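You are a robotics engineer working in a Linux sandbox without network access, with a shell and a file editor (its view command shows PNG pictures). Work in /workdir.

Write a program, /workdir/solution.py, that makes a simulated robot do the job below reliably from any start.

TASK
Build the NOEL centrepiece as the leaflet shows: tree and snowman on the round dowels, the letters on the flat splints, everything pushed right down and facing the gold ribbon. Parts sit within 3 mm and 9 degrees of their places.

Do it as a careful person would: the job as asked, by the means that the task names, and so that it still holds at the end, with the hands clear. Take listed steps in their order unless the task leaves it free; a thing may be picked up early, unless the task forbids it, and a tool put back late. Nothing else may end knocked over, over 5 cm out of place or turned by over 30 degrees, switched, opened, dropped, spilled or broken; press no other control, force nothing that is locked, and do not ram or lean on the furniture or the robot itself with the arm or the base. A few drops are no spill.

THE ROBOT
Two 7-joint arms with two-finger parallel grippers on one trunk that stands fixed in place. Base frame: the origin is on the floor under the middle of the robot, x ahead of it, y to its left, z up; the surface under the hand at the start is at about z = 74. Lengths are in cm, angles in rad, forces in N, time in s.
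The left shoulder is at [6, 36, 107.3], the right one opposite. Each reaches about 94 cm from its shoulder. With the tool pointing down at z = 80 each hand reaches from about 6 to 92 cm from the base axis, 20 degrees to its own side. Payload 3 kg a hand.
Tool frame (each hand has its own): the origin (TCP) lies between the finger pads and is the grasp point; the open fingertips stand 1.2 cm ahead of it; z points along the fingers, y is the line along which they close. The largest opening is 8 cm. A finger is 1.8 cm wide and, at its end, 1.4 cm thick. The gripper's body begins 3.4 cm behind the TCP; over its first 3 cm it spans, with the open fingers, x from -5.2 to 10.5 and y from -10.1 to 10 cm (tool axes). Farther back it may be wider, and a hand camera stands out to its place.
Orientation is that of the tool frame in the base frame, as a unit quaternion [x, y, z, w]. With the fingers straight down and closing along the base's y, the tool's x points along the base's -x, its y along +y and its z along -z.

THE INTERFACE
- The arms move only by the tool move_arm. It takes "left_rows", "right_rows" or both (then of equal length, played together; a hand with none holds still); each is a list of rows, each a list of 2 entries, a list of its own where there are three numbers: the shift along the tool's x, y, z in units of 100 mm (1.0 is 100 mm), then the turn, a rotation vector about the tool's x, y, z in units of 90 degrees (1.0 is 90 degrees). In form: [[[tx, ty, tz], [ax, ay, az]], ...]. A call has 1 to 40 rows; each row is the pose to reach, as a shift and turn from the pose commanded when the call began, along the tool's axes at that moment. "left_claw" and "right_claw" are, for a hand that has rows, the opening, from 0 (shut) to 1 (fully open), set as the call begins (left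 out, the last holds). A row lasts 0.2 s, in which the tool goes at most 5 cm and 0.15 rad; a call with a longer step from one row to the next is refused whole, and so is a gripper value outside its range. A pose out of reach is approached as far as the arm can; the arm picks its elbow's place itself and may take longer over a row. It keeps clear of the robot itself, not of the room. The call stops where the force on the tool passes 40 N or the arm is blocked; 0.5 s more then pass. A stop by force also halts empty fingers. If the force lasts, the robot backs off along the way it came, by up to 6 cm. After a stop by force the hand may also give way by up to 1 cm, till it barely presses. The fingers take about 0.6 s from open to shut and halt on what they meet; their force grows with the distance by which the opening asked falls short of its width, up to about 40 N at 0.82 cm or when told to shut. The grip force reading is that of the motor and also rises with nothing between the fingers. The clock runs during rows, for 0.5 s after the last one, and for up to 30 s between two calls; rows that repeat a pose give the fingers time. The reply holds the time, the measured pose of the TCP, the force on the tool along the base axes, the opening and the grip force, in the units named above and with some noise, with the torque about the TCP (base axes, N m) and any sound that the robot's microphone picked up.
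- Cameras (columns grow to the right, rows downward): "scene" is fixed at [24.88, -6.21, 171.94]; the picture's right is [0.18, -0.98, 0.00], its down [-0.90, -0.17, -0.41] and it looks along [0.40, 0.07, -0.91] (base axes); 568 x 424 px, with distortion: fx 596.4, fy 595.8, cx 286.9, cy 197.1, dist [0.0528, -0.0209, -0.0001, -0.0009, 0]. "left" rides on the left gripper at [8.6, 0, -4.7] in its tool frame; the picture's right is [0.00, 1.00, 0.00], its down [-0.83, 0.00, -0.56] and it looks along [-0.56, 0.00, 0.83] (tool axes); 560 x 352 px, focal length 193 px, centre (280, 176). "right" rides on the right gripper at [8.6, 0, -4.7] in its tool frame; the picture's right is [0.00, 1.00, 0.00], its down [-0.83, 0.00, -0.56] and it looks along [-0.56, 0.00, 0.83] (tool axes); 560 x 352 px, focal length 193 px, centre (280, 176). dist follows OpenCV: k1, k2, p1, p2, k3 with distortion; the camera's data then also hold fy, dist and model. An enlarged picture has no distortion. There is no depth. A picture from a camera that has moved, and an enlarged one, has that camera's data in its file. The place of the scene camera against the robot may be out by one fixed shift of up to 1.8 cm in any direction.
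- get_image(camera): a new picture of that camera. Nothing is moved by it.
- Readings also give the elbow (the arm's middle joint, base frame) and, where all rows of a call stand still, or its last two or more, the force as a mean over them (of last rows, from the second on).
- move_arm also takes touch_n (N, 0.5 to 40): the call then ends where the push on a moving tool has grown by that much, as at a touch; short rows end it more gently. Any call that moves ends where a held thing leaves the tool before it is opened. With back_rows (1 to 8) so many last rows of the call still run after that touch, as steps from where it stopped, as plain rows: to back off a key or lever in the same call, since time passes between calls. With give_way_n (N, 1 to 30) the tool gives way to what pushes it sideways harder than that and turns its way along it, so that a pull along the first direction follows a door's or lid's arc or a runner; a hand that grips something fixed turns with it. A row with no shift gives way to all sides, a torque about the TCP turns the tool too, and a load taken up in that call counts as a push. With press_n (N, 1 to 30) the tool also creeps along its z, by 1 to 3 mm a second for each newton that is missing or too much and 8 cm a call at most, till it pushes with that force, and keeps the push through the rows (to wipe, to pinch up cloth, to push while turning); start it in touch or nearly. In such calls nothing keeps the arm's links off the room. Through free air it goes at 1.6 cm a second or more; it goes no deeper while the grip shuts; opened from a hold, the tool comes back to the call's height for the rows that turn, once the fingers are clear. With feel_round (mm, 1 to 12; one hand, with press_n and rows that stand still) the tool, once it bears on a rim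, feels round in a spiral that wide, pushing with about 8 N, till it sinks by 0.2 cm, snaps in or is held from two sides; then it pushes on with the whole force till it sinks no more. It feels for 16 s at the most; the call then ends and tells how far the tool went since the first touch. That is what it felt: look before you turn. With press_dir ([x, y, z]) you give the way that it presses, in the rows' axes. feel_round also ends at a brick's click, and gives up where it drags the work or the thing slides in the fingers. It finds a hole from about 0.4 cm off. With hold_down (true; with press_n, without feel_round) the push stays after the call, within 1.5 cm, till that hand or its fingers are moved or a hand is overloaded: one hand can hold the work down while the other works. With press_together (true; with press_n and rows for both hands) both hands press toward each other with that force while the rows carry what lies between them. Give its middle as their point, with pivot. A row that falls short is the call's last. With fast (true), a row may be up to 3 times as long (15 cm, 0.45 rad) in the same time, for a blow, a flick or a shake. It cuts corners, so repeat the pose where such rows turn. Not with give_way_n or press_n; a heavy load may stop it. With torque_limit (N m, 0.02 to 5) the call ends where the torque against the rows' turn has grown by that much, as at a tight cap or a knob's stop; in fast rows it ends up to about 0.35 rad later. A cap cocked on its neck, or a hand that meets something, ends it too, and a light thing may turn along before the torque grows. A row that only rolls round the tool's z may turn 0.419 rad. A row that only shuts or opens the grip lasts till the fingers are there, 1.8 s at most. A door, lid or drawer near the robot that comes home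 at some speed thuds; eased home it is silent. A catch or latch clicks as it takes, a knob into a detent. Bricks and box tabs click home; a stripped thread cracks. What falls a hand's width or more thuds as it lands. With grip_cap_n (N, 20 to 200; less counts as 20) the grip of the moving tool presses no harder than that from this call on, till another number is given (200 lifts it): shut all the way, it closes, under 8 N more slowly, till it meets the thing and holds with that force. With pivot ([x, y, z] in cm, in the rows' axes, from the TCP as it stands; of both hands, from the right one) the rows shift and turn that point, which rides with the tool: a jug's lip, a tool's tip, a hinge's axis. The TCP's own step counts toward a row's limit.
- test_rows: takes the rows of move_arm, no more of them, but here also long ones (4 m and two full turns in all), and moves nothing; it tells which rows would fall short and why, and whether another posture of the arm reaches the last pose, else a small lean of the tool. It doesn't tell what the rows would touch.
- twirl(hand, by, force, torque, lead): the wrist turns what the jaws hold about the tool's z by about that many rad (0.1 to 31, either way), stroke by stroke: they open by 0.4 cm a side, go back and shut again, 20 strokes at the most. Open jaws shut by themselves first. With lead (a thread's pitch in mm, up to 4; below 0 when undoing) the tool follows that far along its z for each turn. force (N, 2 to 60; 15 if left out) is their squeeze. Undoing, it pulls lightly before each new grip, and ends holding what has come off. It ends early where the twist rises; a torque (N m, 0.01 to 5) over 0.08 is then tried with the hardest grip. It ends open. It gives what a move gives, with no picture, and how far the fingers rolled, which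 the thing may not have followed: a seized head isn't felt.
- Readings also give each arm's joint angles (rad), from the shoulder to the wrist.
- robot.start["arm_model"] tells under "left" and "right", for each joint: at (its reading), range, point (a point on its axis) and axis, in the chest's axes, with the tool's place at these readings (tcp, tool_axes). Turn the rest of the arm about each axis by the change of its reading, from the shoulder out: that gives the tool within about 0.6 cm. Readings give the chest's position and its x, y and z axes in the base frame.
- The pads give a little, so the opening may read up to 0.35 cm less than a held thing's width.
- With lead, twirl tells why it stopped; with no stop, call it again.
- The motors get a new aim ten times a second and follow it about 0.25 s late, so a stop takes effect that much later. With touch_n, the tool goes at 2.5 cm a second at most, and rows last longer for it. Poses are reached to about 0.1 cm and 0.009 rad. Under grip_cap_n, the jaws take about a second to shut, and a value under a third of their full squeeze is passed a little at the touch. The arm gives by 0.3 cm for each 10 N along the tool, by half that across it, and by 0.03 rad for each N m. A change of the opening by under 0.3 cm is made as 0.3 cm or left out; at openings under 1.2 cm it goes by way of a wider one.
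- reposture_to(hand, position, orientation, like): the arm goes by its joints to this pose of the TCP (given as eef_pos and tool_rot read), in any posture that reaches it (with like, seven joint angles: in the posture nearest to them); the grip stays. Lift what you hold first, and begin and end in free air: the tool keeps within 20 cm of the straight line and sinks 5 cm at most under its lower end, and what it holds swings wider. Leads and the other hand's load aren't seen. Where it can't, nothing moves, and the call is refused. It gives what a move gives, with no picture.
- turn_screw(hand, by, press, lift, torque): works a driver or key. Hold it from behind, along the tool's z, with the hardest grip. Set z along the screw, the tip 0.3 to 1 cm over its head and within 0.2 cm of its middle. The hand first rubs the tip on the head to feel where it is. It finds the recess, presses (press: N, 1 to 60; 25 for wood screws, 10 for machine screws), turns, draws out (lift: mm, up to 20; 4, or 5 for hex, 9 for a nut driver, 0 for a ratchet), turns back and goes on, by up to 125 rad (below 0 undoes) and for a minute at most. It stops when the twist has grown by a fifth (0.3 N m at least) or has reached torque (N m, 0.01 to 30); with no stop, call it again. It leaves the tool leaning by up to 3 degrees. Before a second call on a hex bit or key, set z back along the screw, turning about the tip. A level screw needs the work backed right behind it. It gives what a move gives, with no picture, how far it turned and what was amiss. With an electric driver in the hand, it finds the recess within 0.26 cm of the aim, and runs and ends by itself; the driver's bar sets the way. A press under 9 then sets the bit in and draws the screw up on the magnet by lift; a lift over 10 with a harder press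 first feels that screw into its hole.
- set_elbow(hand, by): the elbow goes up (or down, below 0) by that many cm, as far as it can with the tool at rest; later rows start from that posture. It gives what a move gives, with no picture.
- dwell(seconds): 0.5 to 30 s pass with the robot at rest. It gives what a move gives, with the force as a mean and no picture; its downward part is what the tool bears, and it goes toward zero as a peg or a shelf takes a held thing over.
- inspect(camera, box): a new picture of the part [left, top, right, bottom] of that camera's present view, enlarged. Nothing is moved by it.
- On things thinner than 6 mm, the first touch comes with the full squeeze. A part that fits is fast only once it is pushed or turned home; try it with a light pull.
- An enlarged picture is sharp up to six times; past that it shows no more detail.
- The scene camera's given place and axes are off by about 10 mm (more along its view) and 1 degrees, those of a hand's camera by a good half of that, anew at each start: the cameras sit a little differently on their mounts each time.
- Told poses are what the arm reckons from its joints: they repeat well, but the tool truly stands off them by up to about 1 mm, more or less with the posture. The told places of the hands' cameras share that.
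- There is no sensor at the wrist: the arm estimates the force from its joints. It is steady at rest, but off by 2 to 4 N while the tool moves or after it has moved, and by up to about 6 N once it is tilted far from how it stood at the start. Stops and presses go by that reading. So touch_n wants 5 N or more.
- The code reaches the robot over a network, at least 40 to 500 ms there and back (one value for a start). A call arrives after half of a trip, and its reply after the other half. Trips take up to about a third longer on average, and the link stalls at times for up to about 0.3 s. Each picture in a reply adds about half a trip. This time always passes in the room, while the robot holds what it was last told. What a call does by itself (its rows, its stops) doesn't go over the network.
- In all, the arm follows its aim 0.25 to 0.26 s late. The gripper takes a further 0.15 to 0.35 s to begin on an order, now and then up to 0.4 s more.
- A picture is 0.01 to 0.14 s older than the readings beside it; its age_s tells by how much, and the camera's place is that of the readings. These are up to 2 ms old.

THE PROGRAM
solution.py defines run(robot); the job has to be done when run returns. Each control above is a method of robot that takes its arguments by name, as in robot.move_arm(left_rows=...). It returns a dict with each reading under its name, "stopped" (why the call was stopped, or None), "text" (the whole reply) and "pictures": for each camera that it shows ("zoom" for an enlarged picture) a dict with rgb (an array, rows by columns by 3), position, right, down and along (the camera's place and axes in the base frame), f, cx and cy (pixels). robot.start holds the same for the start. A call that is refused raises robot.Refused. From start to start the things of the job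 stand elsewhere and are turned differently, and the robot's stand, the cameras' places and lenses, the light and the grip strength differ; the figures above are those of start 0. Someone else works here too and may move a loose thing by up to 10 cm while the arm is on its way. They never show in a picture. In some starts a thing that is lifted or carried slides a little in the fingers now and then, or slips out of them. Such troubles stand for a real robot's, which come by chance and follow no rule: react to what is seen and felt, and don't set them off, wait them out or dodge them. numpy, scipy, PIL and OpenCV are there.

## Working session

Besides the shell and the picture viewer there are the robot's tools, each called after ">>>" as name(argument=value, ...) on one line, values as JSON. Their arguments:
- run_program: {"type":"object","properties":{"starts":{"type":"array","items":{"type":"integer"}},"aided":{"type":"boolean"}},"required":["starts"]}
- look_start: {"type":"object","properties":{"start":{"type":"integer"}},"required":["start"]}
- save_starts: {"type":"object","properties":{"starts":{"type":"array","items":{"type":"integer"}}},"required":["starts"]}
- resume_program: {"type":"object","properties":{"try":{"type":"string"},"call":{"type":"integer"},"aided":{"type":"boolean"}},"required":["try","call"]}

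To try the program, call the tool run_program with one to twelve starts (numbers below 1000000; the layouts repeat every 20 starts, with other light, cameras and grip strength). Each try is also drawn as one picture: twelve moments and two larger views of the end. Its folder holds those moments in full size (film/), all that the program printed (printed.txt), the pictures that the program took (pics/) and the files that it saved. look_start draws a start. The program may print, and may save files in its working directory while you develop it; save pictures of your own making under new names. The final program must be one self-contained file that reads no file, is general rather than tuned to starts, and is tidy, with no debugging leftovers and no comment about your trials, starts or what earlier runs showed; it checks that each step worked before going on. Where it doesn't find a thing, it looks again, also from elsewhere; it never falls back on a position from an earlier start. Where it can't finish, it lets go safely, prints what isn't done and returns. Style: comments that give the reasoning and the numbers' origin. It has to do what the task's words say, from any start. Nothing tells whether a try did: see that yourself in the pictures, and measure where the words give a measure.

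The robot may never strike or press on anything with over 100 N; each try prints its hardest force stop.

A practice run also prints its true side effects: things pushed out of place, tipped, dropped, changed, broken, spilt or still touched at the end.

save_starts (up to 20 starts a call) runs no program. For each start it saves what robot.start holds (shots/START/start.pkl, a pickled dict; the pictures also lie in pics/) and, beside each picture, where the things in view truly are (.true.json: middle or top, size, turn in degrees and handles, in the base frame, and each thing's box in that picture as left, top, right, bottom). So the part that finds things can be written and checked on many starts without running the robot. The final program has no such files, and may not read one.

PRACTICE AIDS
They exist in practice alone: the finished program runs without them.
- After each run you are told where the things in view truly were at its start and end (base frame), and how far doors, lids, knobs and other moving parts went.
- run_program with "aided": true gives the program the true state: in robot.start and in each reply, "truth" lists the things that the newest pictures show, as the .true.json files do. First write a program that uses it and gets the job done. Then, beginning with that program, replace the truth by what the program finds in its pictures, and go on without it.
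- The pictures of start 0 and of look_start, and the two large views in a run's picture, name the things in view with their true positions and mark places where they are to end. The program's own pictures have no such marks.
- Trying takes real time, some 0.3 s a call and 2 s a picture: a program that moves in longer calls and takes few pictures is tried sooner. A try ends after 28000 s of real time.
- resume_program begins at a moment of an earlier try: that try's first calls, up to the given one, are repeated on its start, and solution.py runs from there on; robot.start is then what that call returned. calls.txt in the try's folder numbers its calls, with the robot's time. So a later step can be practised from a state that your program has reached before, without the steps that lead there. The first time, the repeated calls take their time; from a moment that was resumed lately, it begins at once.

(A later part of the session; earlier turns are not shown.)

```bash
cd /workdir; ls dev dev/src runs; cat dev/build.sh; wc -l dev/src/*.py
```

```text
dev:
base0.py
base1.py
build.sh
cal0.py
evalsearch.py
exp1.py
exp2.py
exp3.py
exp4.py
exp5.py
exp_base.py
hook_survey.py
lib.py
mont.py
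shapefit.py
src

dev/src:
a_head.py
b_shape.py
b_yparts.py
c_view.py
c_wsearch.py
c_xplinth.py
d_arm.py
d_hand.py

runs:
002_start1
003_start4
004_start4
005_start0
006_start0
007_start0
008_start0
009_start0
010_start0
011_start0
011_start7
012_start0
012_start10
012_start11
012_start15
012_start19
012_start2
012_start4
012_start7
013_start4
014_start4
015_start4
016_start4
017_start4
018_start0
018_start1
018_start11
018_start14
018_start17
018_start3
#!/bin/bash
# build.sh [hook.py ...]: concatenates the sources (and dev hooks) into solution.py
cd /workdir/dev
python3 - "$@" <<'PY'
import sys,glob
parts=[open(f).read().strip('\n') for f in sorted(glob.glob('src/*.py'))+sys.argv[1:]]
open('/workdir/solution.py','w').write('\n\n\n'.join(parts)+'\n')
PY
python3 -m py_compile /workdir/solution.py
   74 dev/src/a_head.py
  131 dev/src/b_shape.py
   63 dev/src/b_yparts.py
  183 dev/src/c_view.py
   89 dev/src/c_wsearch.py
   96 dev/src/c_xplinth.py
  126 dev/src/d_arm.py
   10 dev/src/d_hand.py
  772 total
```

```bash
cd /workdir/dev; cat src/a_head.py src/b_shape.py src/b_yparts.py
```

```text
"""Builds the NOEL centrepiece in the leaflet's order."""
import itertools

import cv2
import numpy as np
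from scipy import linalg, ndimage
from scipy.optimize import least_squares
from scipy.spatial import ConvexHull, KDTree
from scipy.spatial.transform import Rotation

# ---------------------------------------------------------------- geometry
# Lengths are in cm. A pose is a 4 x 4 matrix.

EX, EY, EZ = np.eye(3)


def unit(v):
    return np.asarray(v, float) / max(np.linalg.norm(v), 1e-12)


def turn(rotvec):
    return Rotation.from_rotvec(np.asarray(rotvec, float)).as_matrix()


def rotvec_of(matrix):
    return Rotation.from_matrix(matrix[:3, :3]).as_rotvec()


def pose(place=(0, 0, 0), axes=None):
    result = np.eye(4)
    result[:3, 3] = place
    if axes is not None:
        result[:3, :3] = axes
    return result


def inverse(p):
    return pose(-p[:3, :3].T @ p[:3, 3], p[:3, :3].T)


def apply(p, points):
    return np.asarray(points, float) @ p[:3, :3].T + p[:3, 3]


def shifted(p, shift):
    return pose(p[:3, 3] + np.asarray(shift, float), p[:3, :3])


def wrap(angle):
    return (angle + np.pi) % (2 * np.pi) - np.pi


def swing(a, b):
    """The shortest turn, as a rotation vector, that takes direction a to direction b."""
    axis = np.cross(a, b)
    if np.linalg.norm(axis) < 1e-9:
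        axis = np.cross(a, EX if abs(a[0]) < 0.9 else EY) * 1e-9
    return unit(axis) * np.arctan2(np.linalg.norm(axis), np.dot(a, b))


def tilt_of(p):
    """How far a part's own z leans from upright."""
    return np.arccos(np.clip(p[2, 2], -1, 1))


def yaw_of(p):
    """A part's turn about the vertical, once its lean is taken out."""
    upright = turn(swing(p[:3, 2], EZ)) @ p[:3, :3]
    return np.arctan2(upright[1, 0], upright[0, 0])


def gap(a, b):
    """The distance and the angle between two poses."""
    return np.linalg.norm(a[:3, 3] - b[:3, 3]), np.linalg.norm(rotvec_of(a[:3, :3] @ b[:3, :3].T))
# ---------------------------------------------------------------- shapes

# Each paint is a box in log(red / green), log(blue / green) and brightness (the plinth's top is 1).
PAINTS = {
    "red": ((0.6, -0.5, 0.08), (9, 0.6, 9)),
    "green": ((-9, -9, 0.08), (-0.4, -0.2, 9)),
    "gold": ((0.0, -9, 0.12), (0.6, -0.5, 9)),
    "orange": ((0.35, -9, 0.3), (1.2, -0.2, 9)),
    "wood": ((0.05, -0.9, 0.12), (0.5, -0.15, 9)),
    "white": ((-0.12, -0.2, 0.35), (0.14, 0.12, 9)),
    "black": ((-0.12, -0.2, 0), (0.25, 0.12, 0.36)),
    "dark": ((-9, -9, 0), (9, 9, 0.55)),
}
PAINT_BOXES = np.array(list(PAINTS.values()), np.float32)


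def box(low, high):
    return np.array(list(itertools.product(*zip(low, high))), float)


def lathe(profile, facets=32):
    """Corner points of a solid turned about z, from its (radius, height) pairs."""
    angles = np.arange(facets) * 2 * np.pi / facets
    return np.array([(r * np.cos(a), r * np.sin(a), z) for r, z in profile for a in angles])


def prism(outline, thickness):
    """Corner points of a plate that faces -x, from its outline as a reader sees it (right, up)."""
    return np.array([(x, -u, z) for u, z in outline for x in (-thickness / 2, thickness / 2)])


class Convex:
    def __init__(self, corners):
        self.hull = ConvexHull(corners)
        self.corners = self.hull.points[self.hull.vertices]
        planes = np.unique(self.hull.equations.round(5), axis=0)
        self.normals, self.offsets = planes[:, :3], planes[:, 3]
        self.middle = (corners.min(0) + corners.max(0)) / 2
        self.radius = np.linalg.norm(corners - self.middle, axis=1).max()

    def distance(self, points):
        """How far points lie outside, below 0 for those inside; a little short round corners."""
        return (points @ self.normals.T + self.offsets).max(-1)

    def hides(self, eye, points):
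        """Which points have this piece between themselves and the eye."""
        rays = points - eye
        hidden = np.sum(np.cross(rays, self.middle - eye) ** 2, 1) < self.radius ** 2 * np.sum(rays ** 2, 1)
        if hidden.any():
            slope = rays[hidden] @ self.normals.T + 1e-12
            crossing = -(self.normals @ eye + self.offsets) / slope
            enter = np.where(slope < 0, crossing, 0).max(1, initial=0)
            hidden[hidden] = enter < np.where(slope > 0, crossing, 1).min(1, initial=1)
        return hidden

    def edges(self, spacing):
        """Rows of (point, tangent, one face's normal, the other's, length) along the edges."""
        hull, rows = self.hull, []
        for face, corner in np.argwhere(hull.neighbors > np.arange(len(hull.neighbors))[:, None]):
            first, second = hull.equations[[face, hull.neighbors[face, corner]], :3]
            if first @ second < 0.99999:
                a, b = hull.points[np.delete(hull.simplices[face], corner)]
                length = np.linalg.norm(b - a)
                count = max(round(length / spacing), 1)
                rows += [(*(a + s * (b - a)), *((b - a) / length), *first, *second, length / count)
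                         for s in (np.arange(count) + 0.5) / count]
        return np.array(rows)

    def skin(self, spacing):
        """Points all over the surface."""
        points = [self.corners]
        for a, b, c in self.hull.points[self.hull.simplices]:
            count = int(np.ceil(max(np.linalg.norm([b - a, c - a, c - b], axis=1)) / spacing * 1.5))
            steps = np.array([(i, j) for i in range(count + 1) for j in range(count + 1 - i)]) / count
            points.append(a + steps @ (b - a, c - a))
        points = np.vstack(points)
        return points[np.unique(np.round(points / spacing * 1.3), axis=0, return_index=True)[1]]


class Shape:
    """A union of painted convex pieces, with sample points on the edges that a camera can see.
    Marks are painted circles on it: (paint, middle, normal, radius)."""

    def __init__(self, pieces, marks=(), spacing=0.2):
        self.paint, self.marks = pieces[0][0], marks
        self.pieces = [Convex(corners) for _, corners in pieces]
        self.corners = np.vstack([piece.corners for piece in self.pieces])
        self.middle = (self.corners.min(0) + self.corners.max(0)) / 2
        self.radius = np.linalg.norm(self.corners - self.middle, axis=1).max()
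        self.skin = np.vstack([piece.skin(2 * spacing) for piece in self.pieces])
        rows, paints = [], []
        for (paint, _), piece in zip(pieces, self.pieces):
            edges = piece.edges(spacing)
            # An edge that lies on an earlier piece is there already, or is none. Nor is there
            # one where a later piece carries on from either face.
            for other in self.pieces[:len(rows)]:
                edges = edges[other.distance(edges[:, :3]) > 1e-3]
            for other in self.pieces[len(rows) + 1:]:
                for a, b in ((6, 9), (9, 6)):
                    probe = edges[:, :3] + 0.02 * edges[:, a:a + 3] - 0.005 * edges[:, b:b + 3]
                    edges = edges[other.distance(probe) > 0]
            rows.append(np.c_[edges, edges[:, 6:9] + edges[:, 9:12], np.zeros(len(edges))])
            paints += [paint] * len(edges)
        for paint, middle, normal, radius in marks:
            for out in lathe([(1, 0)], 12) @ turn(swing(EZ, normal)).T:
                rows.append([[*(middle + radius * out), *np.cross(normal, out), *normal, *normal, 0.2, *out, 1]])
                paints.append(paint)
        rows = np.vstack(rows)
        self.points, self.tangents, self.first, self.second = np.split(rows[:, :12], 4, 1)
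        self.lengths, self.outward, self.marked = rows[:, 12], rows[:, 13:16], rows[:, 16] > 0
        self.paints = np.array([list(PAINTS).index(paint) for paint in paints])
        self.sharp = np.sum(self.first * self.second, 1) < np.cos(0.6)
        # Sight is tested just off the surface; a hole's rim lies under its chamfer.
        self.lifted = self.points + np.where(self.marked[:, None], 0.2, 0.015) * (self.first + self.second) / 2

    def distance(self, points):
        return np.min([piece.distance(points) for piece in self.pieces], 0)

    def hides(self, eye, points):
        return np.any([piece.hides(eye, points) for piece in self.pieces], 0)

    def visible(self, eye):
        """The samples that show as edges from the eye, and which of them are creases, not outline."""
        rays = eye - self.points
        rays /= np.linalg.norm(rays, axis=1)[:, None]
        first, second = np.sum(rays * self.first, 1), np.sum(rays * self.second, 1)
        crease = (first > 0.1) & (second > 0.1) & self.sharp
        shown = np.where(self.marked, first > 0.4, crease | (first * second < 0))
        index = np.flatnonzero(shown & (np.abs(np.sum(rays * self.tangents, 1)) < 0.93))
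        index = index[~self.hides(eye, self.lifted[index])]
        return index, crease[index]
# ---------------------------------------------------------------- the kit
# Sizes are as measured in close pictures of the kit. A part's frame lies in the middle of its foot, on
# its hole or slot, z up; in its place its axes are the plinth's, so its front faces -x.


def bar(left, right, low, high):
    return [(left, low), (right, low), (right, high), (left, high)]


def letter_shape(outlines):
    return Shape([("red", prism(outline, 2.0)) for outline in outlines])


def letter_o():
    corner = [(1.15 + 1.4 * np.cos(a), 1.7 + 1.4 * np.sin(a)) for a in np.radians((0, 30, 60, 90))]
    quarters = list(itertools.product((-1, 1), repeat=2))
    sides = [[(s * u, 3.1 + t * v) for u, v in [*corner, (1.05, 3.1)] for t in (-1, 1)] for s in (-1, 1)]
    ends = [bar(-1.15, 1.15, 0, 1.5), bar(-1.15, 1.15, 4.7, 6.2)]
    fillets = [[(s * u, 3.1 + t * v) for u, v in ((1.05, 1.6), (0.6, 1.6), (1.05, 1.15))] for s, t in quarters]
    return letter_shape(sides + ends + fillets)


def tier_shape(radius, top):
    return Shape([("green", lathe([(radius, 0), (radius, 0.72), (top, 1.93)]))],
                 [("dark", EZ * 1.83, EZ, 0.32), ("dark", EZ * 0.1, -EZ, 0.32)])


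def star_shape():
    tips = [((1.9, 0.85)[k % 2] * np.sin(k * np.pi / 5), 2.6 + (1.9, 0.85)[k % 2] * np.cos(k * np.pi / 5))
            for k in range(10)]
    points = [prism([(0, 2.6), tips[k - 1], tips[k], tips[k + 1]], 1.0) for k in range(0, 10, 2)]
    foot = [lathe([(1.0, 0), (1.0, 0.18), (0.7, 0.35)], 24), lathe([(0.55, 0.2), (0.55, 1.5), (0.3, 2.0)], 24)]
    return Shape([("gold", piece) for piece in points + foot])


def ball_shape(radius, height, beads, extras=()):
    """A ball with its middle at a height, bored through; beads are (paint, bearing, elevation, radius)."""
    angles = np.linspace(-1, 1, 13) * np.arccos(0.45 / radius)
    marks = [("dark", EZ * (height + s * (radius - 0.15)), s * EZ, 0.32) for s in (1, -1)]
    for paint, bearing, elevation, size in beads:
        out = turn(EZ * bearing) @ (-np.cos(elevation), 0, np.sin(elevation))
        marks.append((paint, EZ * height + out * (radius + 0.03), out, size))
    return Shape([("white", lathe([(radius * np.cos(a), height + radius * np.sin(a)) for a in angles], 24)), *extras],
                 marks)


DOWEL = Shape([("wood", lathe([(0.135, 0), (0.3, 0.35), (0.3, 10.55), (0.135, 10.9)], 16))])
SPLINT = Shape([("wood", np.vstack([box((-0.15, -0.4, 0.25), (0.15, 0.4, 2.95)),
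                                    box((-0.063, -0.24, 0), (0.063, 0.24, 3.2))]))], spacing=0.1)
TIERS = [tier_shape(*radii) for radii in ((2.8, 1.7), (2.3, 1.2), (1.8, 0.7), (1.3, 0.6))]
STAR = star_shape()
BODY = ball_shape(2.5, 2.28, [("red", 0, elevation, 0.2) for elevation in (0.45, 0.09, -0.25)])
HEAD = ball_shape(1.95, 1.78, [("black", bearing, 0.29, 0.17) for bearing in (-0.38, 0.38)],
                  [("orange", lathe([(0.27, 1.8), (0.05, 2.92)], 12) @ turn(EY * -np.pi / 2).T + EZ * 1.75)])
HAT = Shape([("black", lathe([(1.7, 0), (1.7, 0.24)])), ("red", lathe([(1.11, 0.24), (1.11, 0.73)])),
             ("black", lathe([(1.1, 0.73), (1.11, 2.1)]))])
# The N's slot is under its left leg, the others' in their middles.
LETTER_N = letter_shape([bar(-0.75, 0.75, 0, 6.2), bar(2.85, 4.35, 0, 6.2),
                         [(-0.75, 6.2), (0.75, 6.2), (4.35, 0), (2.85, 0)]])
LETTER_O = letter_o()
LETTER_E = letter_shape([bar(-2.25, -0.65, 0, 6.2), bar(-0.65, 2.25, 0, 1.5), bar(-0.65, 1.75, 2.4, 3.8),
                         bar(-0.65, 2.25, 4.7, 6.2)])
LETTER_L = letter_shape([bar(-2.2, -0.6, 0, 6.2), bar(-0.6, 2.2, 0, 1.5)])
```

```bash
cd /workdir/dev; cat src/c_view.py src/c_wsearch.py
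```

```text
# ---------------------------------------------------------------- pictures


class View:
    """A hand camera's picture with the camera's pose."""

    def __init__(self, data, arm):
        told = pose(data["position"], np.array([data["right"], data["down"], data["along"]]).T)
        self.tool = told @ inverse(MOUNT)
        self.camera = self.tool @ arm.mount
        self.f, self.middle = data["f"], np.array([data["cx"], data["cy"]])
        self.rgb = data["rgb"]
        self.height, self.width = self.rgb.shape[:2]
        self.opening, self.gains = arm.width, arm.gains
        self.blurs, self.maps = {}, {}

    def project(self, points):
        seen = (np.asarray(points) - self.camera[:3, 3]) @ self.camera[:3, :3]
        return self.f * seen[..., :2] / np.maximum(seen[..., 2:], 0.5) + self.middle

    def scale(self, points):
        """Pixels per cm at points."""
        return self.f / np.maximum((points - self.camera[:3, 3]) @ self.camera[:3, 2], 0.5)

    def inside(self, pixels, border=1):
        return ((pixels >= border) & (pixels <= (self.width - 1 - border, self.height - 1 - border))).all(-1)

    def colours(self, blur):
        """The picture with the plinth's white as (1, 1, 1), blurred by about that many pixels."""
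        level = max(round(2 * np.log2(blur)), -1)
        if level not in self.blurs:
            self.blurs[level] = cv2.GaussianBlur(self.rgb * self.gains.astype(np.float32), (0, 0), 2 ** (level / 2))
        return self.blurs[level]

    def paint_maps(self, paint, tolerance):
        """Where the paint shows, and where its edges run for each of eight directions of their
        normals, smeared by the tolerance in pixels."""
        size = 2 * int(np.ceil(tolerance)) + 1
        if (paint, size) not in self.maps:
            colours = self.colours(1)
            painted = likeness(colours, list(PAINTS).index(paint))
            dx, dy = (cv2.Sobel(colours, -1, *order, scale=0.25) for order in ((1, 0), (0, 1)))
            xx, xy, yy = (dx * dx).sum(2), (dx * dy).sum(2), (dy * dy).sum(2)
            contrast = np.sqrt(xx + yy) / (colours.max(2) + 0.15)
            strength = contrast / (contrast + 0.06) * (contrast > 0.025) * cv2.dilate(painted, np.ones((5, 5)))
            direction = np.arctan2(2 * xy, xx - yy)  # twice the normal's angle
            edges = [strength * np.maximum(np.cos(direction - k * np.pi / 4), 0) ** 2 for k in range(8)]
            edges = [cv2.blur(cv2.dilate(np.uint8(255 * edge), np.ones((size - 2,) * 2)), (size,) * 2) for edge in edges]
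            self.maps[paint, size] = np.uint8(255 * painted), np.array(edges)
        return self.maps[paint, size]

    def nearest(self, points):
        """Row and column indexes of the pixels that show the points."""
        pixels = (self.project(points) + 0.5).astype(np.int32)
        return np.clip(pixels[..., 1], 0, self.height - 1), np.clip(pixels[..., 0], 0, self.width - 1)


def sample(image, pixels):
    """Bilinear lookup of an array of pixel places."""
    flat = np.asarray(pixels, np.float32).reshape(-1, 2)
    padded = np.pad(flat, ((0, -len(flat) % 1024), (0, 0))).reshape(-1, 1024, 2)
    values = cv2.remap(image, padded, None, cv2.INTER_LINEAR, borderMode=cv2.BORDER_REPLICATE)
    return values.reshape(-1, *image.shape[2:])[:len(flat)].reshape(*pixels.shape[:-1], *image.shape[2:])


def stitch(quarters):
    """One picture from four. Each has its own exposure, so they are evened out at the seams."""
    def beside(left, right):
        ratio = np.median((right[:, 0].sum(1) + 1) / (left[:, -1].sum(1) + 1)) ** 0.5
        return np.hstack([left * ratio, right / ratio]).astype(np.float32)

    upper, lower = (beside(*pair).swapaxes(0, 1) for pair in np.float32(quarters).reshape(2, 2, *quarters[0].shape))
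    return np.ascontiguousarray(beside(upper, lower).swapaxes(0, 1))


def likeness(colours, paints):
    """From 0 to 1, how well colours fit paints (indexes into PAINTS)."""
    logs = np.log(colours + 0.03)
    traits = np.stack([logs[..., 0] - logs[..., 1], logs[..., 2] - logs[..., 1], colours.max(-1)], -1)
    margin = np.minimum(traits - PAINT_BOXES[paints, 0], PAINT_BOXES[paints, 1] - traits)
    return np.clip(1 + margin / np.float32((0.15, 0.15, 0.1)), 0, 1).prod(-1)


# ---------------------------------------------------------------- fitting a shape to pictures


def outline(shape, placed, view, others=()):
    """The edge samples of a shape that a view shows: their indexes, which are creases, their
    places, pixels and outward normals in the picture. Others are (shape, pose) pairs that may hide it."""
    eye = view.camera[:3, 3]
    index, crease = shape.visible(apply(np.linalg.inv(placed), eye))
    points = apply(placed, shape.points[index])
    pixels = view.project(points)
    keep = view.inside(pixels, 4)
    middle = apply(placed, shape.middle) - eye
    for other, where in others:
        apart = np.linalg.norm(np.cross(unit(middle), apply(where, other.middle) - eye))
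        if apart < shape.radius + other.radius:
            back = inverse(where)
            keep &= ~other.hides(apply(back, eye), apply(back @ placed, shape.lifted[index]))
    index, crease, points, pixels = index[keep], crease[keep], points[keep], pixels[keep]
    along = view.project(points + 0.01 * shape.tangents[index] @ placed[:3, :3].T) - pixels
    normals = along[:, ::-1] * (1, -1) / np.maximum(np.linalg.norm(along, axis=1), 1e-9)[:, None]
    out = view.project(points + 0.01 * shape.outward[index] @ placed[:3, :3].T) - pixels
    return index, crease, points, pixels, normals * np.where(np.sum(out * normals, 1) < 0, -1, 1)[:, None]


def find_edges(view, pixels, normals, paints, crease, reach):
    """For each sample, the offset in pixels to the best edge within reach (pixels) along its
    normal that has the sample's paint on its inner side, and how sure that edge is (0 to 1)."""
    step = max(reach / 8, 0.75)
    count = max(int(np.ceil(reach / step)), 3)
    lines = pixels[:, None] + normals[:, None] * step * np.arange(-count - 4, count + 5)[:, None]
    image, aside = view.colours(0.8 * step), (normals[:, ::-1] * (1, -1))[:, None] * 1.5 * step
    colours = sample(image, np.stack([lines - aside, lines, lines + aside])).mean(0)
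    fits = likeness(colours, paints[:, None])
    slope = np.linalg.norm(colours[:, 4:-2] - colours[:, 2:-4], axis=2)
    before, peak, after = slope[:, :-2], slope[:, 1:-1], slope[:, 2:]
    inner, outer = np.maximum(fits[:, :-8], fits[:, 2:-6]), fits[:, 8:]
    contrast = peak / (colours[:, 4:-4].max(2) + 0.15)
    sure = np.clip((contrast - 0.012) / 0.04, 0, 1) * inner * ((peak >= before) & (peak > after))
    sure *= np.where(crease[:, None], outer, 1)
    places = np.arange(-count, count + 1)
    merit = sure * np.minimum(contrast, 0.3) ** 0.5 * np.where(crease[:, None], 1, 1 - 0.6 * outer)
    best = np.argmax(merit * np.exp(-(places / count) ** 2), 1)
    before, peak, after, sure = (a[np.arange(len(best)), best] for a in (before, peak, after, sure))
    fraction = np.clip(0.5 * (after - before) / np.maximum(2 * peak - before - after, 1e-6), -0.5, 0.5)
    return (places[best] + fraction) * step, sure


def squashed(view, factor):
    """Foam in the grip shows scaled along the closing line: that map of space."""
    return view.tool @ np.diag([1, factor, 1, 1]) @ inverse(view.tool)


def fit(shape, guess, views, others=(), reaches=(0.4, 0.25, 0.12, 0.08), spread=(1, 1, 1, 0.5, 0.5, 0.5),
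        axes=np.eye(3), pivot=None, squash=(1, 1e-4), slack=0.06):
    """Moves a shape from a guessed pose until its edges lie on those in the views, searching
    within each of the reaches (cm) in turn. The guess is trusted to the spread: shifts of the pivot
    along, and turns about, the axes. Squash is the guess and spread of a held part's scaling.
    Each view may be out of place by the slack, as the arm's error changes with its posture.
    Returns the pose, the share of the edges that were found (0 to 1), and their length in cm."""
    pivot = shape.middle if pivot is None else pivot
    spread = np.r_[spread, squash[1], [slack] * 3 * len(views)]
    basis = linalg.block_diag(axes, axes, np.eye(len(spread) - 6)) * spread
    total, placed = np.zeros(len(spread)), guess  # the total is in spreads
    for reach in (*reaches, None):
        rows, misses, weights, found, seen = [], [], [], 0, 0
        centre, changes = apply(placed, pivot), basis @ total
        for view, column in zip(views, itertools.count(7, 3)):
            warp = pose(changes[column:column + 3]) @ squashed(view, squash[0] + changes[6])
            index, crease, points, pixels, normals = outline(shape, warp @ placed, view, [*others, *fingers(view)])
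            if len(index) < 4:
                continue
            scale = view.scale(points)
            offsets, sure = find_edges(view, pixels, normals, shape.paints[index], crease,
                                       (reach or 0.08) * np.median(scale))
            # The direction in space in which a sample has to move to cross its edge fastest.
            across = np.c_[normals, -np.sum(normals * (pixels - view.middle), 1) / view.f] @ view.camera[:3, :3].T
            pulled, closing, plain = across @ warp[:3, :3], view.tool[:3, 1], apply(placed, shape.points[index])
            rows.append(np.zeros((len(index), len(spread))))
            rows[-1][:, :6] = np.c_[pulled, np.cross(plain - centre, pulled)]
            rows[-1][:, 6] = (across @ closing) * ((plain - view.tool[:3, 3]) @ closing)
            rows[-1][:, column:column + 3] = across
            misses.append(offsets / scale)
            lengths = shape.lengths[index] * np.where(crease, 0.5, 1)
            # An edge is good to 0.2 mm and half a pixel; each cm of it counts as one measurement.
            noise = np.hypot(0.02, 0.5 / scale)
            weights.append(np.c_[sure * lengths / noise ** 2, np.hypot(1.5 * noise, 0.3 * (reach or 0))])
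            found += np.sum(sure * lengths * np.exp(-(misses[-1] / noise / 2.2) ** 2))
            seen += lengths.sum()
        if not rows:
            return guess, 0, 0
        if reach is None:
            return placed, found / seen, seen
        rows, misses, (weights, widths) = np.vstack(rows) @ basis, np.concatenate(misses), np.vstack(weights).T
        step = np.zeros(len(spread))
        for widening in (3, 2, 1.3, 1, 1):
            robust = weights / (1 + ((misses - rows @ step) / (widening * widths)) ** 2) ** 2
            step = np.linalg.solve(rows.T * robust @ rows + np.eye(len(step)), rows.T * robust @ misses - total)
        total += step
        change = basis @ step
        placed = pose(centre + change[:3], turn(change[3:6])) @ pose(-centre) @ placed
# ---------------------------------------------------------------- searching for a shape


def best_views(views, point, count=5):
    """The views that show a point largest."""
    return sorted((v for v in views if v.inside(v.project(point), 15) and v.scale(point) < v.f / 6),
                  key=lambda v: -v.scale(point))[:count]


def turns_about_z(axes, count, span=2 * np.pi):
    return [turn(EZ * span * k / count) @ axes for k in range(count)]


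def painted_cells(paint, cells, views, cell):
    """Those ground cells near which most views agree that something of this paint stands."""
    standing = np.zeros(len(cells), bool)
    for height in (0.3, 1.0, 2.0):
        points, votes, seeing = cells + EZ * height, 0, 0
        for view in views:
            sees = view.inside(view.project(points))
            votes = votes + sees * view.paint_maps(paint, 2.5)[0][view.nearest(points)] / 255
            seeing = seeing + sees
        standing |= (votes > 0.55 * seeing) & (votes > 1.2)
    near = KDTree(cells[standing]).query(cells, distance_upper_bound=5 * cell)[0] if standing.any() else np.inf
    return cells[np.isfinite(near) & np.ones(len(cells), bool)]


def search(shape, stances, cells, views, count=6, tile=6.0, tolerance=2.5):
    """The poses, among the stances (axes) set down on the cells, whose outlines lie best on
    edges of the shape's paint. Within a tile the outline is taken to be the same."""
    found = []
    tiles = np.unique(cells[:, :2] // tile, axis=0, return_inverse=True)[1].ravel()
    for group in (cells[tiles == k] for k in np.unique(tiles)):
        centre = group.mean(0)
        chosen = best_views(views, centre + EZ)
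        for axes in stances if len(chosen) > 1 else ():
            middle = axes @ shape.middle
            placed = pose(centre - (*middle[:2], (shape.corners @ axes[2]).min()), axes)
            body = apply(placed, 0.8 * shape.skin[::max(len(shape.skin) // 12, 1)] + 0.2 * shape.middle)
            scores = []
            for view in chosen:
                index, _, points, _, normals = outline(shape, placed, view)
                keep = np.flatnonzero(shape.paints[index] == list(PAINTS).index(shape.paint))
                if len(keep) > 10:
                    keep = keep[np.linspace(0, len(keep) - 1, 48).astype(int)]
                    painted, edges = view.paint_maps(shape.paint, tolerance)
                    directions = np.round(np.arctan2(normals[keep, 1], normals[keep, 0]) * 8 / np.pi).astype(int) % 8
                    shifts = (group - centre)[:, None]
                    scores.append(edges[(directions, *view.nearest(points[keep] + shifts))].mean(1)
                                  * (0.3 + painted[view.nearest(body + shifts)].mean(1) / 255))
            if len(scores) > 1:
                score = np.sum(scores, 0) / (len(scores) + 0.3)
                found.append((score.max(), shifted(placed, group[score.argmax()] - centre)))
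    kept = []
    for _, placed in sorted(found, key=lambda entry: -entry[0]):
        if all(np.linalg.norm(apply(placed, shape.middle) - apply(other, shape.middle)) > 0.8
               or gap(placed, other)[1] > 0.7 for other in kept):
            kept.append(placed)
            if len(kept) == count:
                break
    return kept


def turn_ball(shape, placed, views, others=()):
    """A ball's outline says nothing of its turn: this is the turn that puts its bore, beads and
    nose on spots of their paints."""
    ball = shape.pieces[0].middle
    spots = [(paint, middle, 0.35) for paint, middle, *_ in shape.marks]
    spots += [("orange", piece.middle, -0.2) for piece in shape.pieces[1:]]
    heights = np.linspace(1, -1, 300)
    ups = np.c_[np.sqrt(1 - heights ** 2) * np.cos(2.4 * np.arange(300)),
                np.sqrt(1 - heights ** 2) * np.sin(2.4 * np.arange(300)), heights]  # an even spiral
    choices = np.array([turn(swing(EZ, up)) for up in ups])[:, None] @ np.array(turns_about_z(np.eye(3), 48))
    choices = choices.reshape(-1, 3, 3)
    centre, score = apply(placed, ball), 0.3 * (choices[:, 2, 2] > 0.999)  # most often it stands
    for view in views:
        scale, eye = view.scale(centre), view.camera[:3, 3]
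        fine, coarse = view.colours(0.05 * scale), view.colours(0.4 * scale)
        contrast = np.clip(np.linalg.norm(fine - coarse, axis=2) / (coarse.max(2) + 0.1) / 0.3 - 0.2, 0, 1)
        contrast *= fine.min(2) < coarse.min(2)
        for paint, middle, facing in spots:
            shown = cv2.GaussianBlur(likeness(fine, list(PAINTS).index(paint)) * contrast, (0, 0), 0.15 * scale)
            arms = choices @ (middle - ball)
            sees = arms @ unit(eye - centre) > facing * np.linalg.norm(middle - ball)
            for other, where in others:
                if other.hides(apply(inverse(where), eye), apply(inverse(where), centre[None]))[0]:
                    sees &= False
            score = score + sees * (np.minimum(2 * shown[view.nearest(centre + arms)], 1) - 0.15)
    return pose(centre, choices[score.argmax()]) @ pose(-ball)
```

```bash
cd /workdir/dev; cat src/c_xplinth.py src/d_arm.py src/d_hand.py
```

```text
# ---------------------------------------------------------------- the plinth and the cameras' mounts

# The plinth's frame lies in the middle of its top, x away from the gold ribbon, y to the left.
PLINTH_SIZE = (12.4, 25.6, 2.8)
PLINTH_TOP = 77.7  # a first guess: the table's 74, the board's 0.9 and the plinth's 2.8
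HOLES = np.array([[2.5, 7.19, 0], [2.5, -7.19, 0],
                  [-3.69, 10.65, 0], [-3.69, 2.56, 0], [-3.69, -3.45, 0], [-3.69, -9.09, 0]])
BORES = HOLES - (0, 0, 0.12)  # a hole turns dark under its chamfer


def guess_plinth(views):
    """The bright rectangle of the plinth's size that has darker ground on all four sides."""
    cell, best = 0.4, (0, None)
    steps = np.arange(-45, 45, cell)
    grid = np.stack([*np.meshgrid(steps, steps, indexing="ij"), np.zeros((len(steps),) * 2)], -1)
    nx, ny, band = round(PLINTH_SIZE[0] / cell), round(PLINTH_SIZE[1] / cell), 4
    logs = [np.log(v.rgb.min(2).astype(np.float32) + 10) for v in views]
    for yaw in np.radians(np.arange(-88, 90, 4)):
        frame = pose((52, 0, PLINTH_TOP), turn(EZ * yaw))
        score = 0
        for view, image in zip(views, logs):
            pixels = view.project(apply(frame, grid))
            flat = sample(image, pixels)
            across, along = cv2.blur(flat, (ny - band, band)), cv2.blur(flat, (band, nx - band))
            # The strips outside lie 4 cm out, past the plinth's own white flanks.
            sides = [np.roll(strips, s * (n // 2 - band), axis) - np.roll(strips, s * (n // 2 + 2 * band), axis)
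                     for strips, n, axis in ((across, nx, 0), (along, ny, 1)) for s in (1, -1)]
            even = np.sqrt(np.maximum(cv2.blur(flat ** 2, (ny - band, nx - band))
                                      - cv2.blur(flat, (ny - band, nx - band)) ** 2, 0))
            score = score + np.maximum(np.min(sides, 0) + 0.5 * np.mean(sides, 0) - 3 * even, 0) * view.inside(pixels)
        i, j = np.unravel_index(np.argmax(score), score.shape)
        if score[i, j] > best[0]:
            best = score[i, j], pose(apply(frame, grid[i, j]), frame[:3, :3])
    return best[1]


def dark_spots(view, plinth):
    """The middles of the small dark spots on bright ground."""
    grey = view.rgb.astype(np.float32).mean(2)
    scale = view.scale(plinth[:3, 3])
    size = int(1.3 * scale) | 1
    ground = cv2.morphologyEx(cv2.GaussianBlur(grey, (0, 0), 1), cv2.MORPH_CLOSE, np.ones((size, size), np.uint8))
    ratio = grey / np.maximum(ground, 1)
    labels, _ = ndimage.label(ratio < 0.62)
    weight = np.clip((0.72 - ratio) / 0.2, 0, 1)
    spots = []
    for index, box in enumerate(ndimage.find_objects(labels), 1):
        wide = tuple(slice(max(s.start - 2, 0), s.stop + 2) for s in box)
        spot = labels[wide] == index
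        if 0.04 < spot.sum() / scale ** 2 < 1.2:
            row, column = ndimage.center_of_mass(weight[wide] * ndimage.binary_dilation(spot, iterations=2))
            spots.append((column + wide[1].start, row + wide[0].start))
    return np.array(spots).reshape(-1, 2)


def match_holes(view, plinth):
    """The pixels of the plinth's holes (NaN where none is seen) and how well they fit: the dark
    spots that match the pattern best when it is slid by up to 4 cm, turned and scaled a little."""
    spots, scale = dark_spots(view, plinth) @ (1, 1j), view.scale(plinth[:3, 3])
    expected = view.project(apply(plinth, BORES)) @ (1, 1j)
    near = [spots[abs(spots - e) < 4 * scale] for e in expected]
    best = 3.0, np.full(len(BORES), complex(np.nan, np.nan))
    for i, j in itertools.combinations(range(len(BORES)), 2):
        for a, b in itertools.product(near[i], near[j]):
            factor = (b - a) / (expected[j] - expected[i])
            if abs(factor - 1) < 0.2:
                distance = abs((a + factor * (expected - expected[i]))[:, None] - spots) / scale
                fit = np.clip(1 - (distance.min(1) / 0.8) ** 2, 0, 1)
                if fit.sum() > best[0]:
                    best = fit.sum(), np.where(fit > 0, spots[distance.argmin(1)], complex(np.nan, np.nan))
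    return np.c_[best[1].real, best[1].imag], best[0]


def calibrate(views, pixels, plinth):
    """The camera's true mount and the plinth's pose that best explain the holes in all views.
    Returns them with the typical miss in cm."""
    def unpack(x):
        return MOUNT @ pose(x[:3], turn(x[3:6])), pose(plinth[:3, 3] + x[6:9], turn(x[9:]) @ plinth[:3, :3])

    def misses(x):
        mount, frame = unpack(x)
        found = []
        for view, seen in zip(views, pixels):
            view.camera = view.tool @ mount
            found.append((view.project(apply(frame, BORES)) - seen) / view.scale(frame[:3, 3]))
        found = np.concatenate(found).ravel()
        return found[np.isfinite(found)]

    def residuals(x):
        # Spreads: 0.2 mm for a hole; the mount's stated error of 6 mm and 0.6 degrees; a level top.
        frame = unpack(x)[1]
        return np.r_[misses(x) / 0.02, x[:3] / (0.5, 0.5, 1.0), x[3:6] / 0.012, frame[:2, 2] / 0.003]

    x = least_squares(residuals, np.zeros(12), x_scale=[1, 1, 1, 0.05, 0.05, 0.05] * 2).x
    x = least_squares(residuals, x, loss="soft_l1", x_scale=[1, 1, 1, 0.05, 0.05, 0.05] * 2).x
    return (*unpack(x), np.percentile(np.abs(misses(x)), 75))
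# ---------------------------------------------------------------- the arms

DOWN = np.diag([-1.0, 1.0, -1.0])  # fingers straight down, closing along the base's y
# A hand camera in its tool frame, from the robot's data. Columns: right, down, along.
MOUNT = pose((8.58, 0, -4.63), np.array([[0, 1, 0], [-0.8268, 0, -0.5625], [-0.5625, 0, 0.8268]]).T)
CAMERA_F, CAMERA_SIZE = 193.4, (560, 352)
FULL_OPENING = 8.0


def tool_pose(place, yaw=0.0, lean=(0, 0, 0)):
    """The tool pointing down, turned by yaw about the vertical, then leaned by a rotation vector."""
    return pose(place, turn(lean) @ turn(EZ * yaw) @ DOWN)


def yaw_and_lean(tool):
    lean = swing(-EZ, tool[:3, 2])
    flat = turn(-lean) @ tool[:3, :3] @ DOWN
    return np.arctan2(flat[1, 0], flat[0, 0]), lean


class Arm:
    """One arm with its camera. Rows are relative to the commanded pose, which no reading
    gives, so that pose is tracked here."""

    def __init__(self, robot, name, others):
        self.robot, self.name, self.others = robot, name, others
        self.side = 1 if name == "left" else -1
        self.shoulder = np.array([6.0, 36.0 * self.side, 107.3])
        self.mount = MOUNT  # the true one, once calibrated
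        self.gains = np.ones(3)
        self.read(robot.start)
        self.aim = self.measured

    def read(self, reply):
        name = self.name
        self.measured = pose(reply[name + "_eef_pos"], Rotation.from_quat(reply[name + "_tool_rot"]).as_matrix())
        self.force = np.array(reply[name + "_contact_force"])
        self.width = reply[name + "_gripper_width"]
        self.squeeze = reply[name + "_grasp_force"]
        self.joints = np.array(reply[name + "_joint angles"])

    def wrist_yaw(self, tool):
        """The tool's yaw, unwrapped to what the last joint can reach, and the margin to that
        joint's stops. The joint reads about the yaw less the bearing from the shoulder, and
        runs from -3.65 to 2.08 rad (mirrored in the two arms)."""
        away = tool[:3, 3] - self.shoulder
        middle = np.arctan2(away[1], away[0]) - self.side * 0.785
        off = wrap(yaw_and_lean(tool)[0] - middle)
        return middle + off, 2.86 - abs(off)

    def between(self, a, b, step=4.0, turn_step=0.13):
        """Poses from a (left out) to b, turning the way round that the wrist allows."""
        yaw_a, yaw_b = self.wrist_yaw(a)[0], self.wrist_yaw(b)[0]
        lean_a, lean_b = yaw_and_lean(a)[1], yaw_and_lean(b)[1]
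        angle = abs(yaw_b - yaw_a) + np.linalg.norm(lean_b - lean_a)
        count = int(np.ceil(max(gap(a, b)[0] / step, angle / turn_step, 1e-6)))
        return [tool_pose(a[:3, 3] + s * (b[:3, 3] - a[:3, 3]), yaw_a + s * (yaw_b - yaw_a),
                          lean_a + s * (lean_b - lean_a)) for s in np.arange(1, count + 1) / count]

    def rows(self, poses):
        back = inverse(self.aim)
        return [[list((back @ p)[:3, 3] / 10), list(rotvec_of(back @ p) / (np.pi / 2))] for p in poses]

    def play(self, poses, opening=None, pressing=False, **options):
        """One call through the poses. Returns why it stopped, or None."""
        options[self.name + "_rows"] = self.rows(poses)
        if opening is not None:
            options[self.name + "_claw"] = float(np.clip(opening / FULL_OPENING, 0, 1))
        reply = self.reply = self.robot.move_arm(**options)
        why = reply["stopped"]
        for arm in self.others:
            arm.read(reply)
            if arm is not self and (why or gap(arm.aim, arm.measured)[0] > 0.4):
                arm.aim = arm.measured
        distance, angle = gap(poses[-1], self.measured)
        if why:
            self.aim = self.measured
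        elif pressing:
            self.aim = poses[-1]
        elif distance > 0.4 or angle > 0.04:
            self.aim, why = self.measured, "fell short"
        else:
            # In free air the reading scatters 0.3 mm round the commanded pose: lean on it a little.
            self.aim = pose(0.8 * poses[-1][:3, 3] + 0.2 * self.measured[:3, 3],
                            turn(0.2 * rotvec_of(self.measured @ inverse(poses[-1]))) @ poses[-1][:3, :3])
        return why

    def move(self, *goals, step=4.0, settle=0, **options):
        """Moves along straight lines through the goals. Returns why it stopped, or None."""
        poses = []
        for goal in goals:
            poses += self.between(poses[-1] if poses else self.aim, goal, step)
        poses += poses[-1:] * settle
        while poses:
            # A row's turn is a rotation vector from the call's first pose: keep it under half a turn.
            count = next((i for i, p in enumerate(poses[:40]) if gap(self.aim, p)[1] > 2.8), 40)
            why = self.play(poses[:count], **options)
            if why:
                return why
            poses = poses[count:]
        return None

    def camera(self, tool=None):
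        return (self.measured if tool is None else tool) @ self.mount

    def picture(self, points=None):
        """A picture, enlarged to the given points if there are any."""
        if points is None:
            data = self.robot.get_image(camera=self.name)["pictures"][self.name]
        else:
            seen = apply(inverse(self.camera()), points)
            size = np.array(CAMERA_SIZE, float)
            pixels = np.clip(CAMERA_F * seen[:, :2] / np.maximum(seen[:, 2:], 1) + size / 2, 0, size)
            low, high = pixels.min(0), pixels.max(0)
            half = size / 2 * np.clip(((high - low) / size).max(), 1 / 6, 1)  # sharp up to six times
            middle = np.clip((low + high) / 2, half, size - half)
            box = [int(round(v)) for v in (*(middle - half), *(middle + half))]
            data = self.robot.inspect(camera=self.name, box=box)["pictures"]["zoom"]
        return View(data, self)

    def panorama(self):
        """The camera's whole view at twice the size, from its four quarters."""
        width, height = CAMERA_SIZE[0] // 2, CAMERA_SIZE[1] // 2
        quarters = [self.robot.inspect(camera=self.name, box=[x, y, x + width, y + height])["pictures"]["zoom"]
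                    for y in (0, height) for x in (0, width)]
        return View({**quarters[0], "rgb": stitch([quarter["rgb"] for quarter in quarters])}, self)
# ---------------------------------------------------------------- the hand's shape

# One finger in the tool frame, its pad's face on y = 0: the tip, then the shank that flares out behind.
FINGER = Shape([("white", box((-0.92, -0.03, -0.9), (0.92, 1.48, 1.2))),
                ("white", np.vstack([box((-0.95, 0.6, -0.9), (0.95, 1.48, -0.89)),
                                     box((-1.1, 1.6, -3.6), (1.1, 2.8, -2.3))]))], spacing=1)


def fingers(view):
    return [(FINGER, view.tool @ pose(EY * side * view.opening / 2, turn(EZ * np.pi * (side < 0)))) for side in (1, -1)]
```

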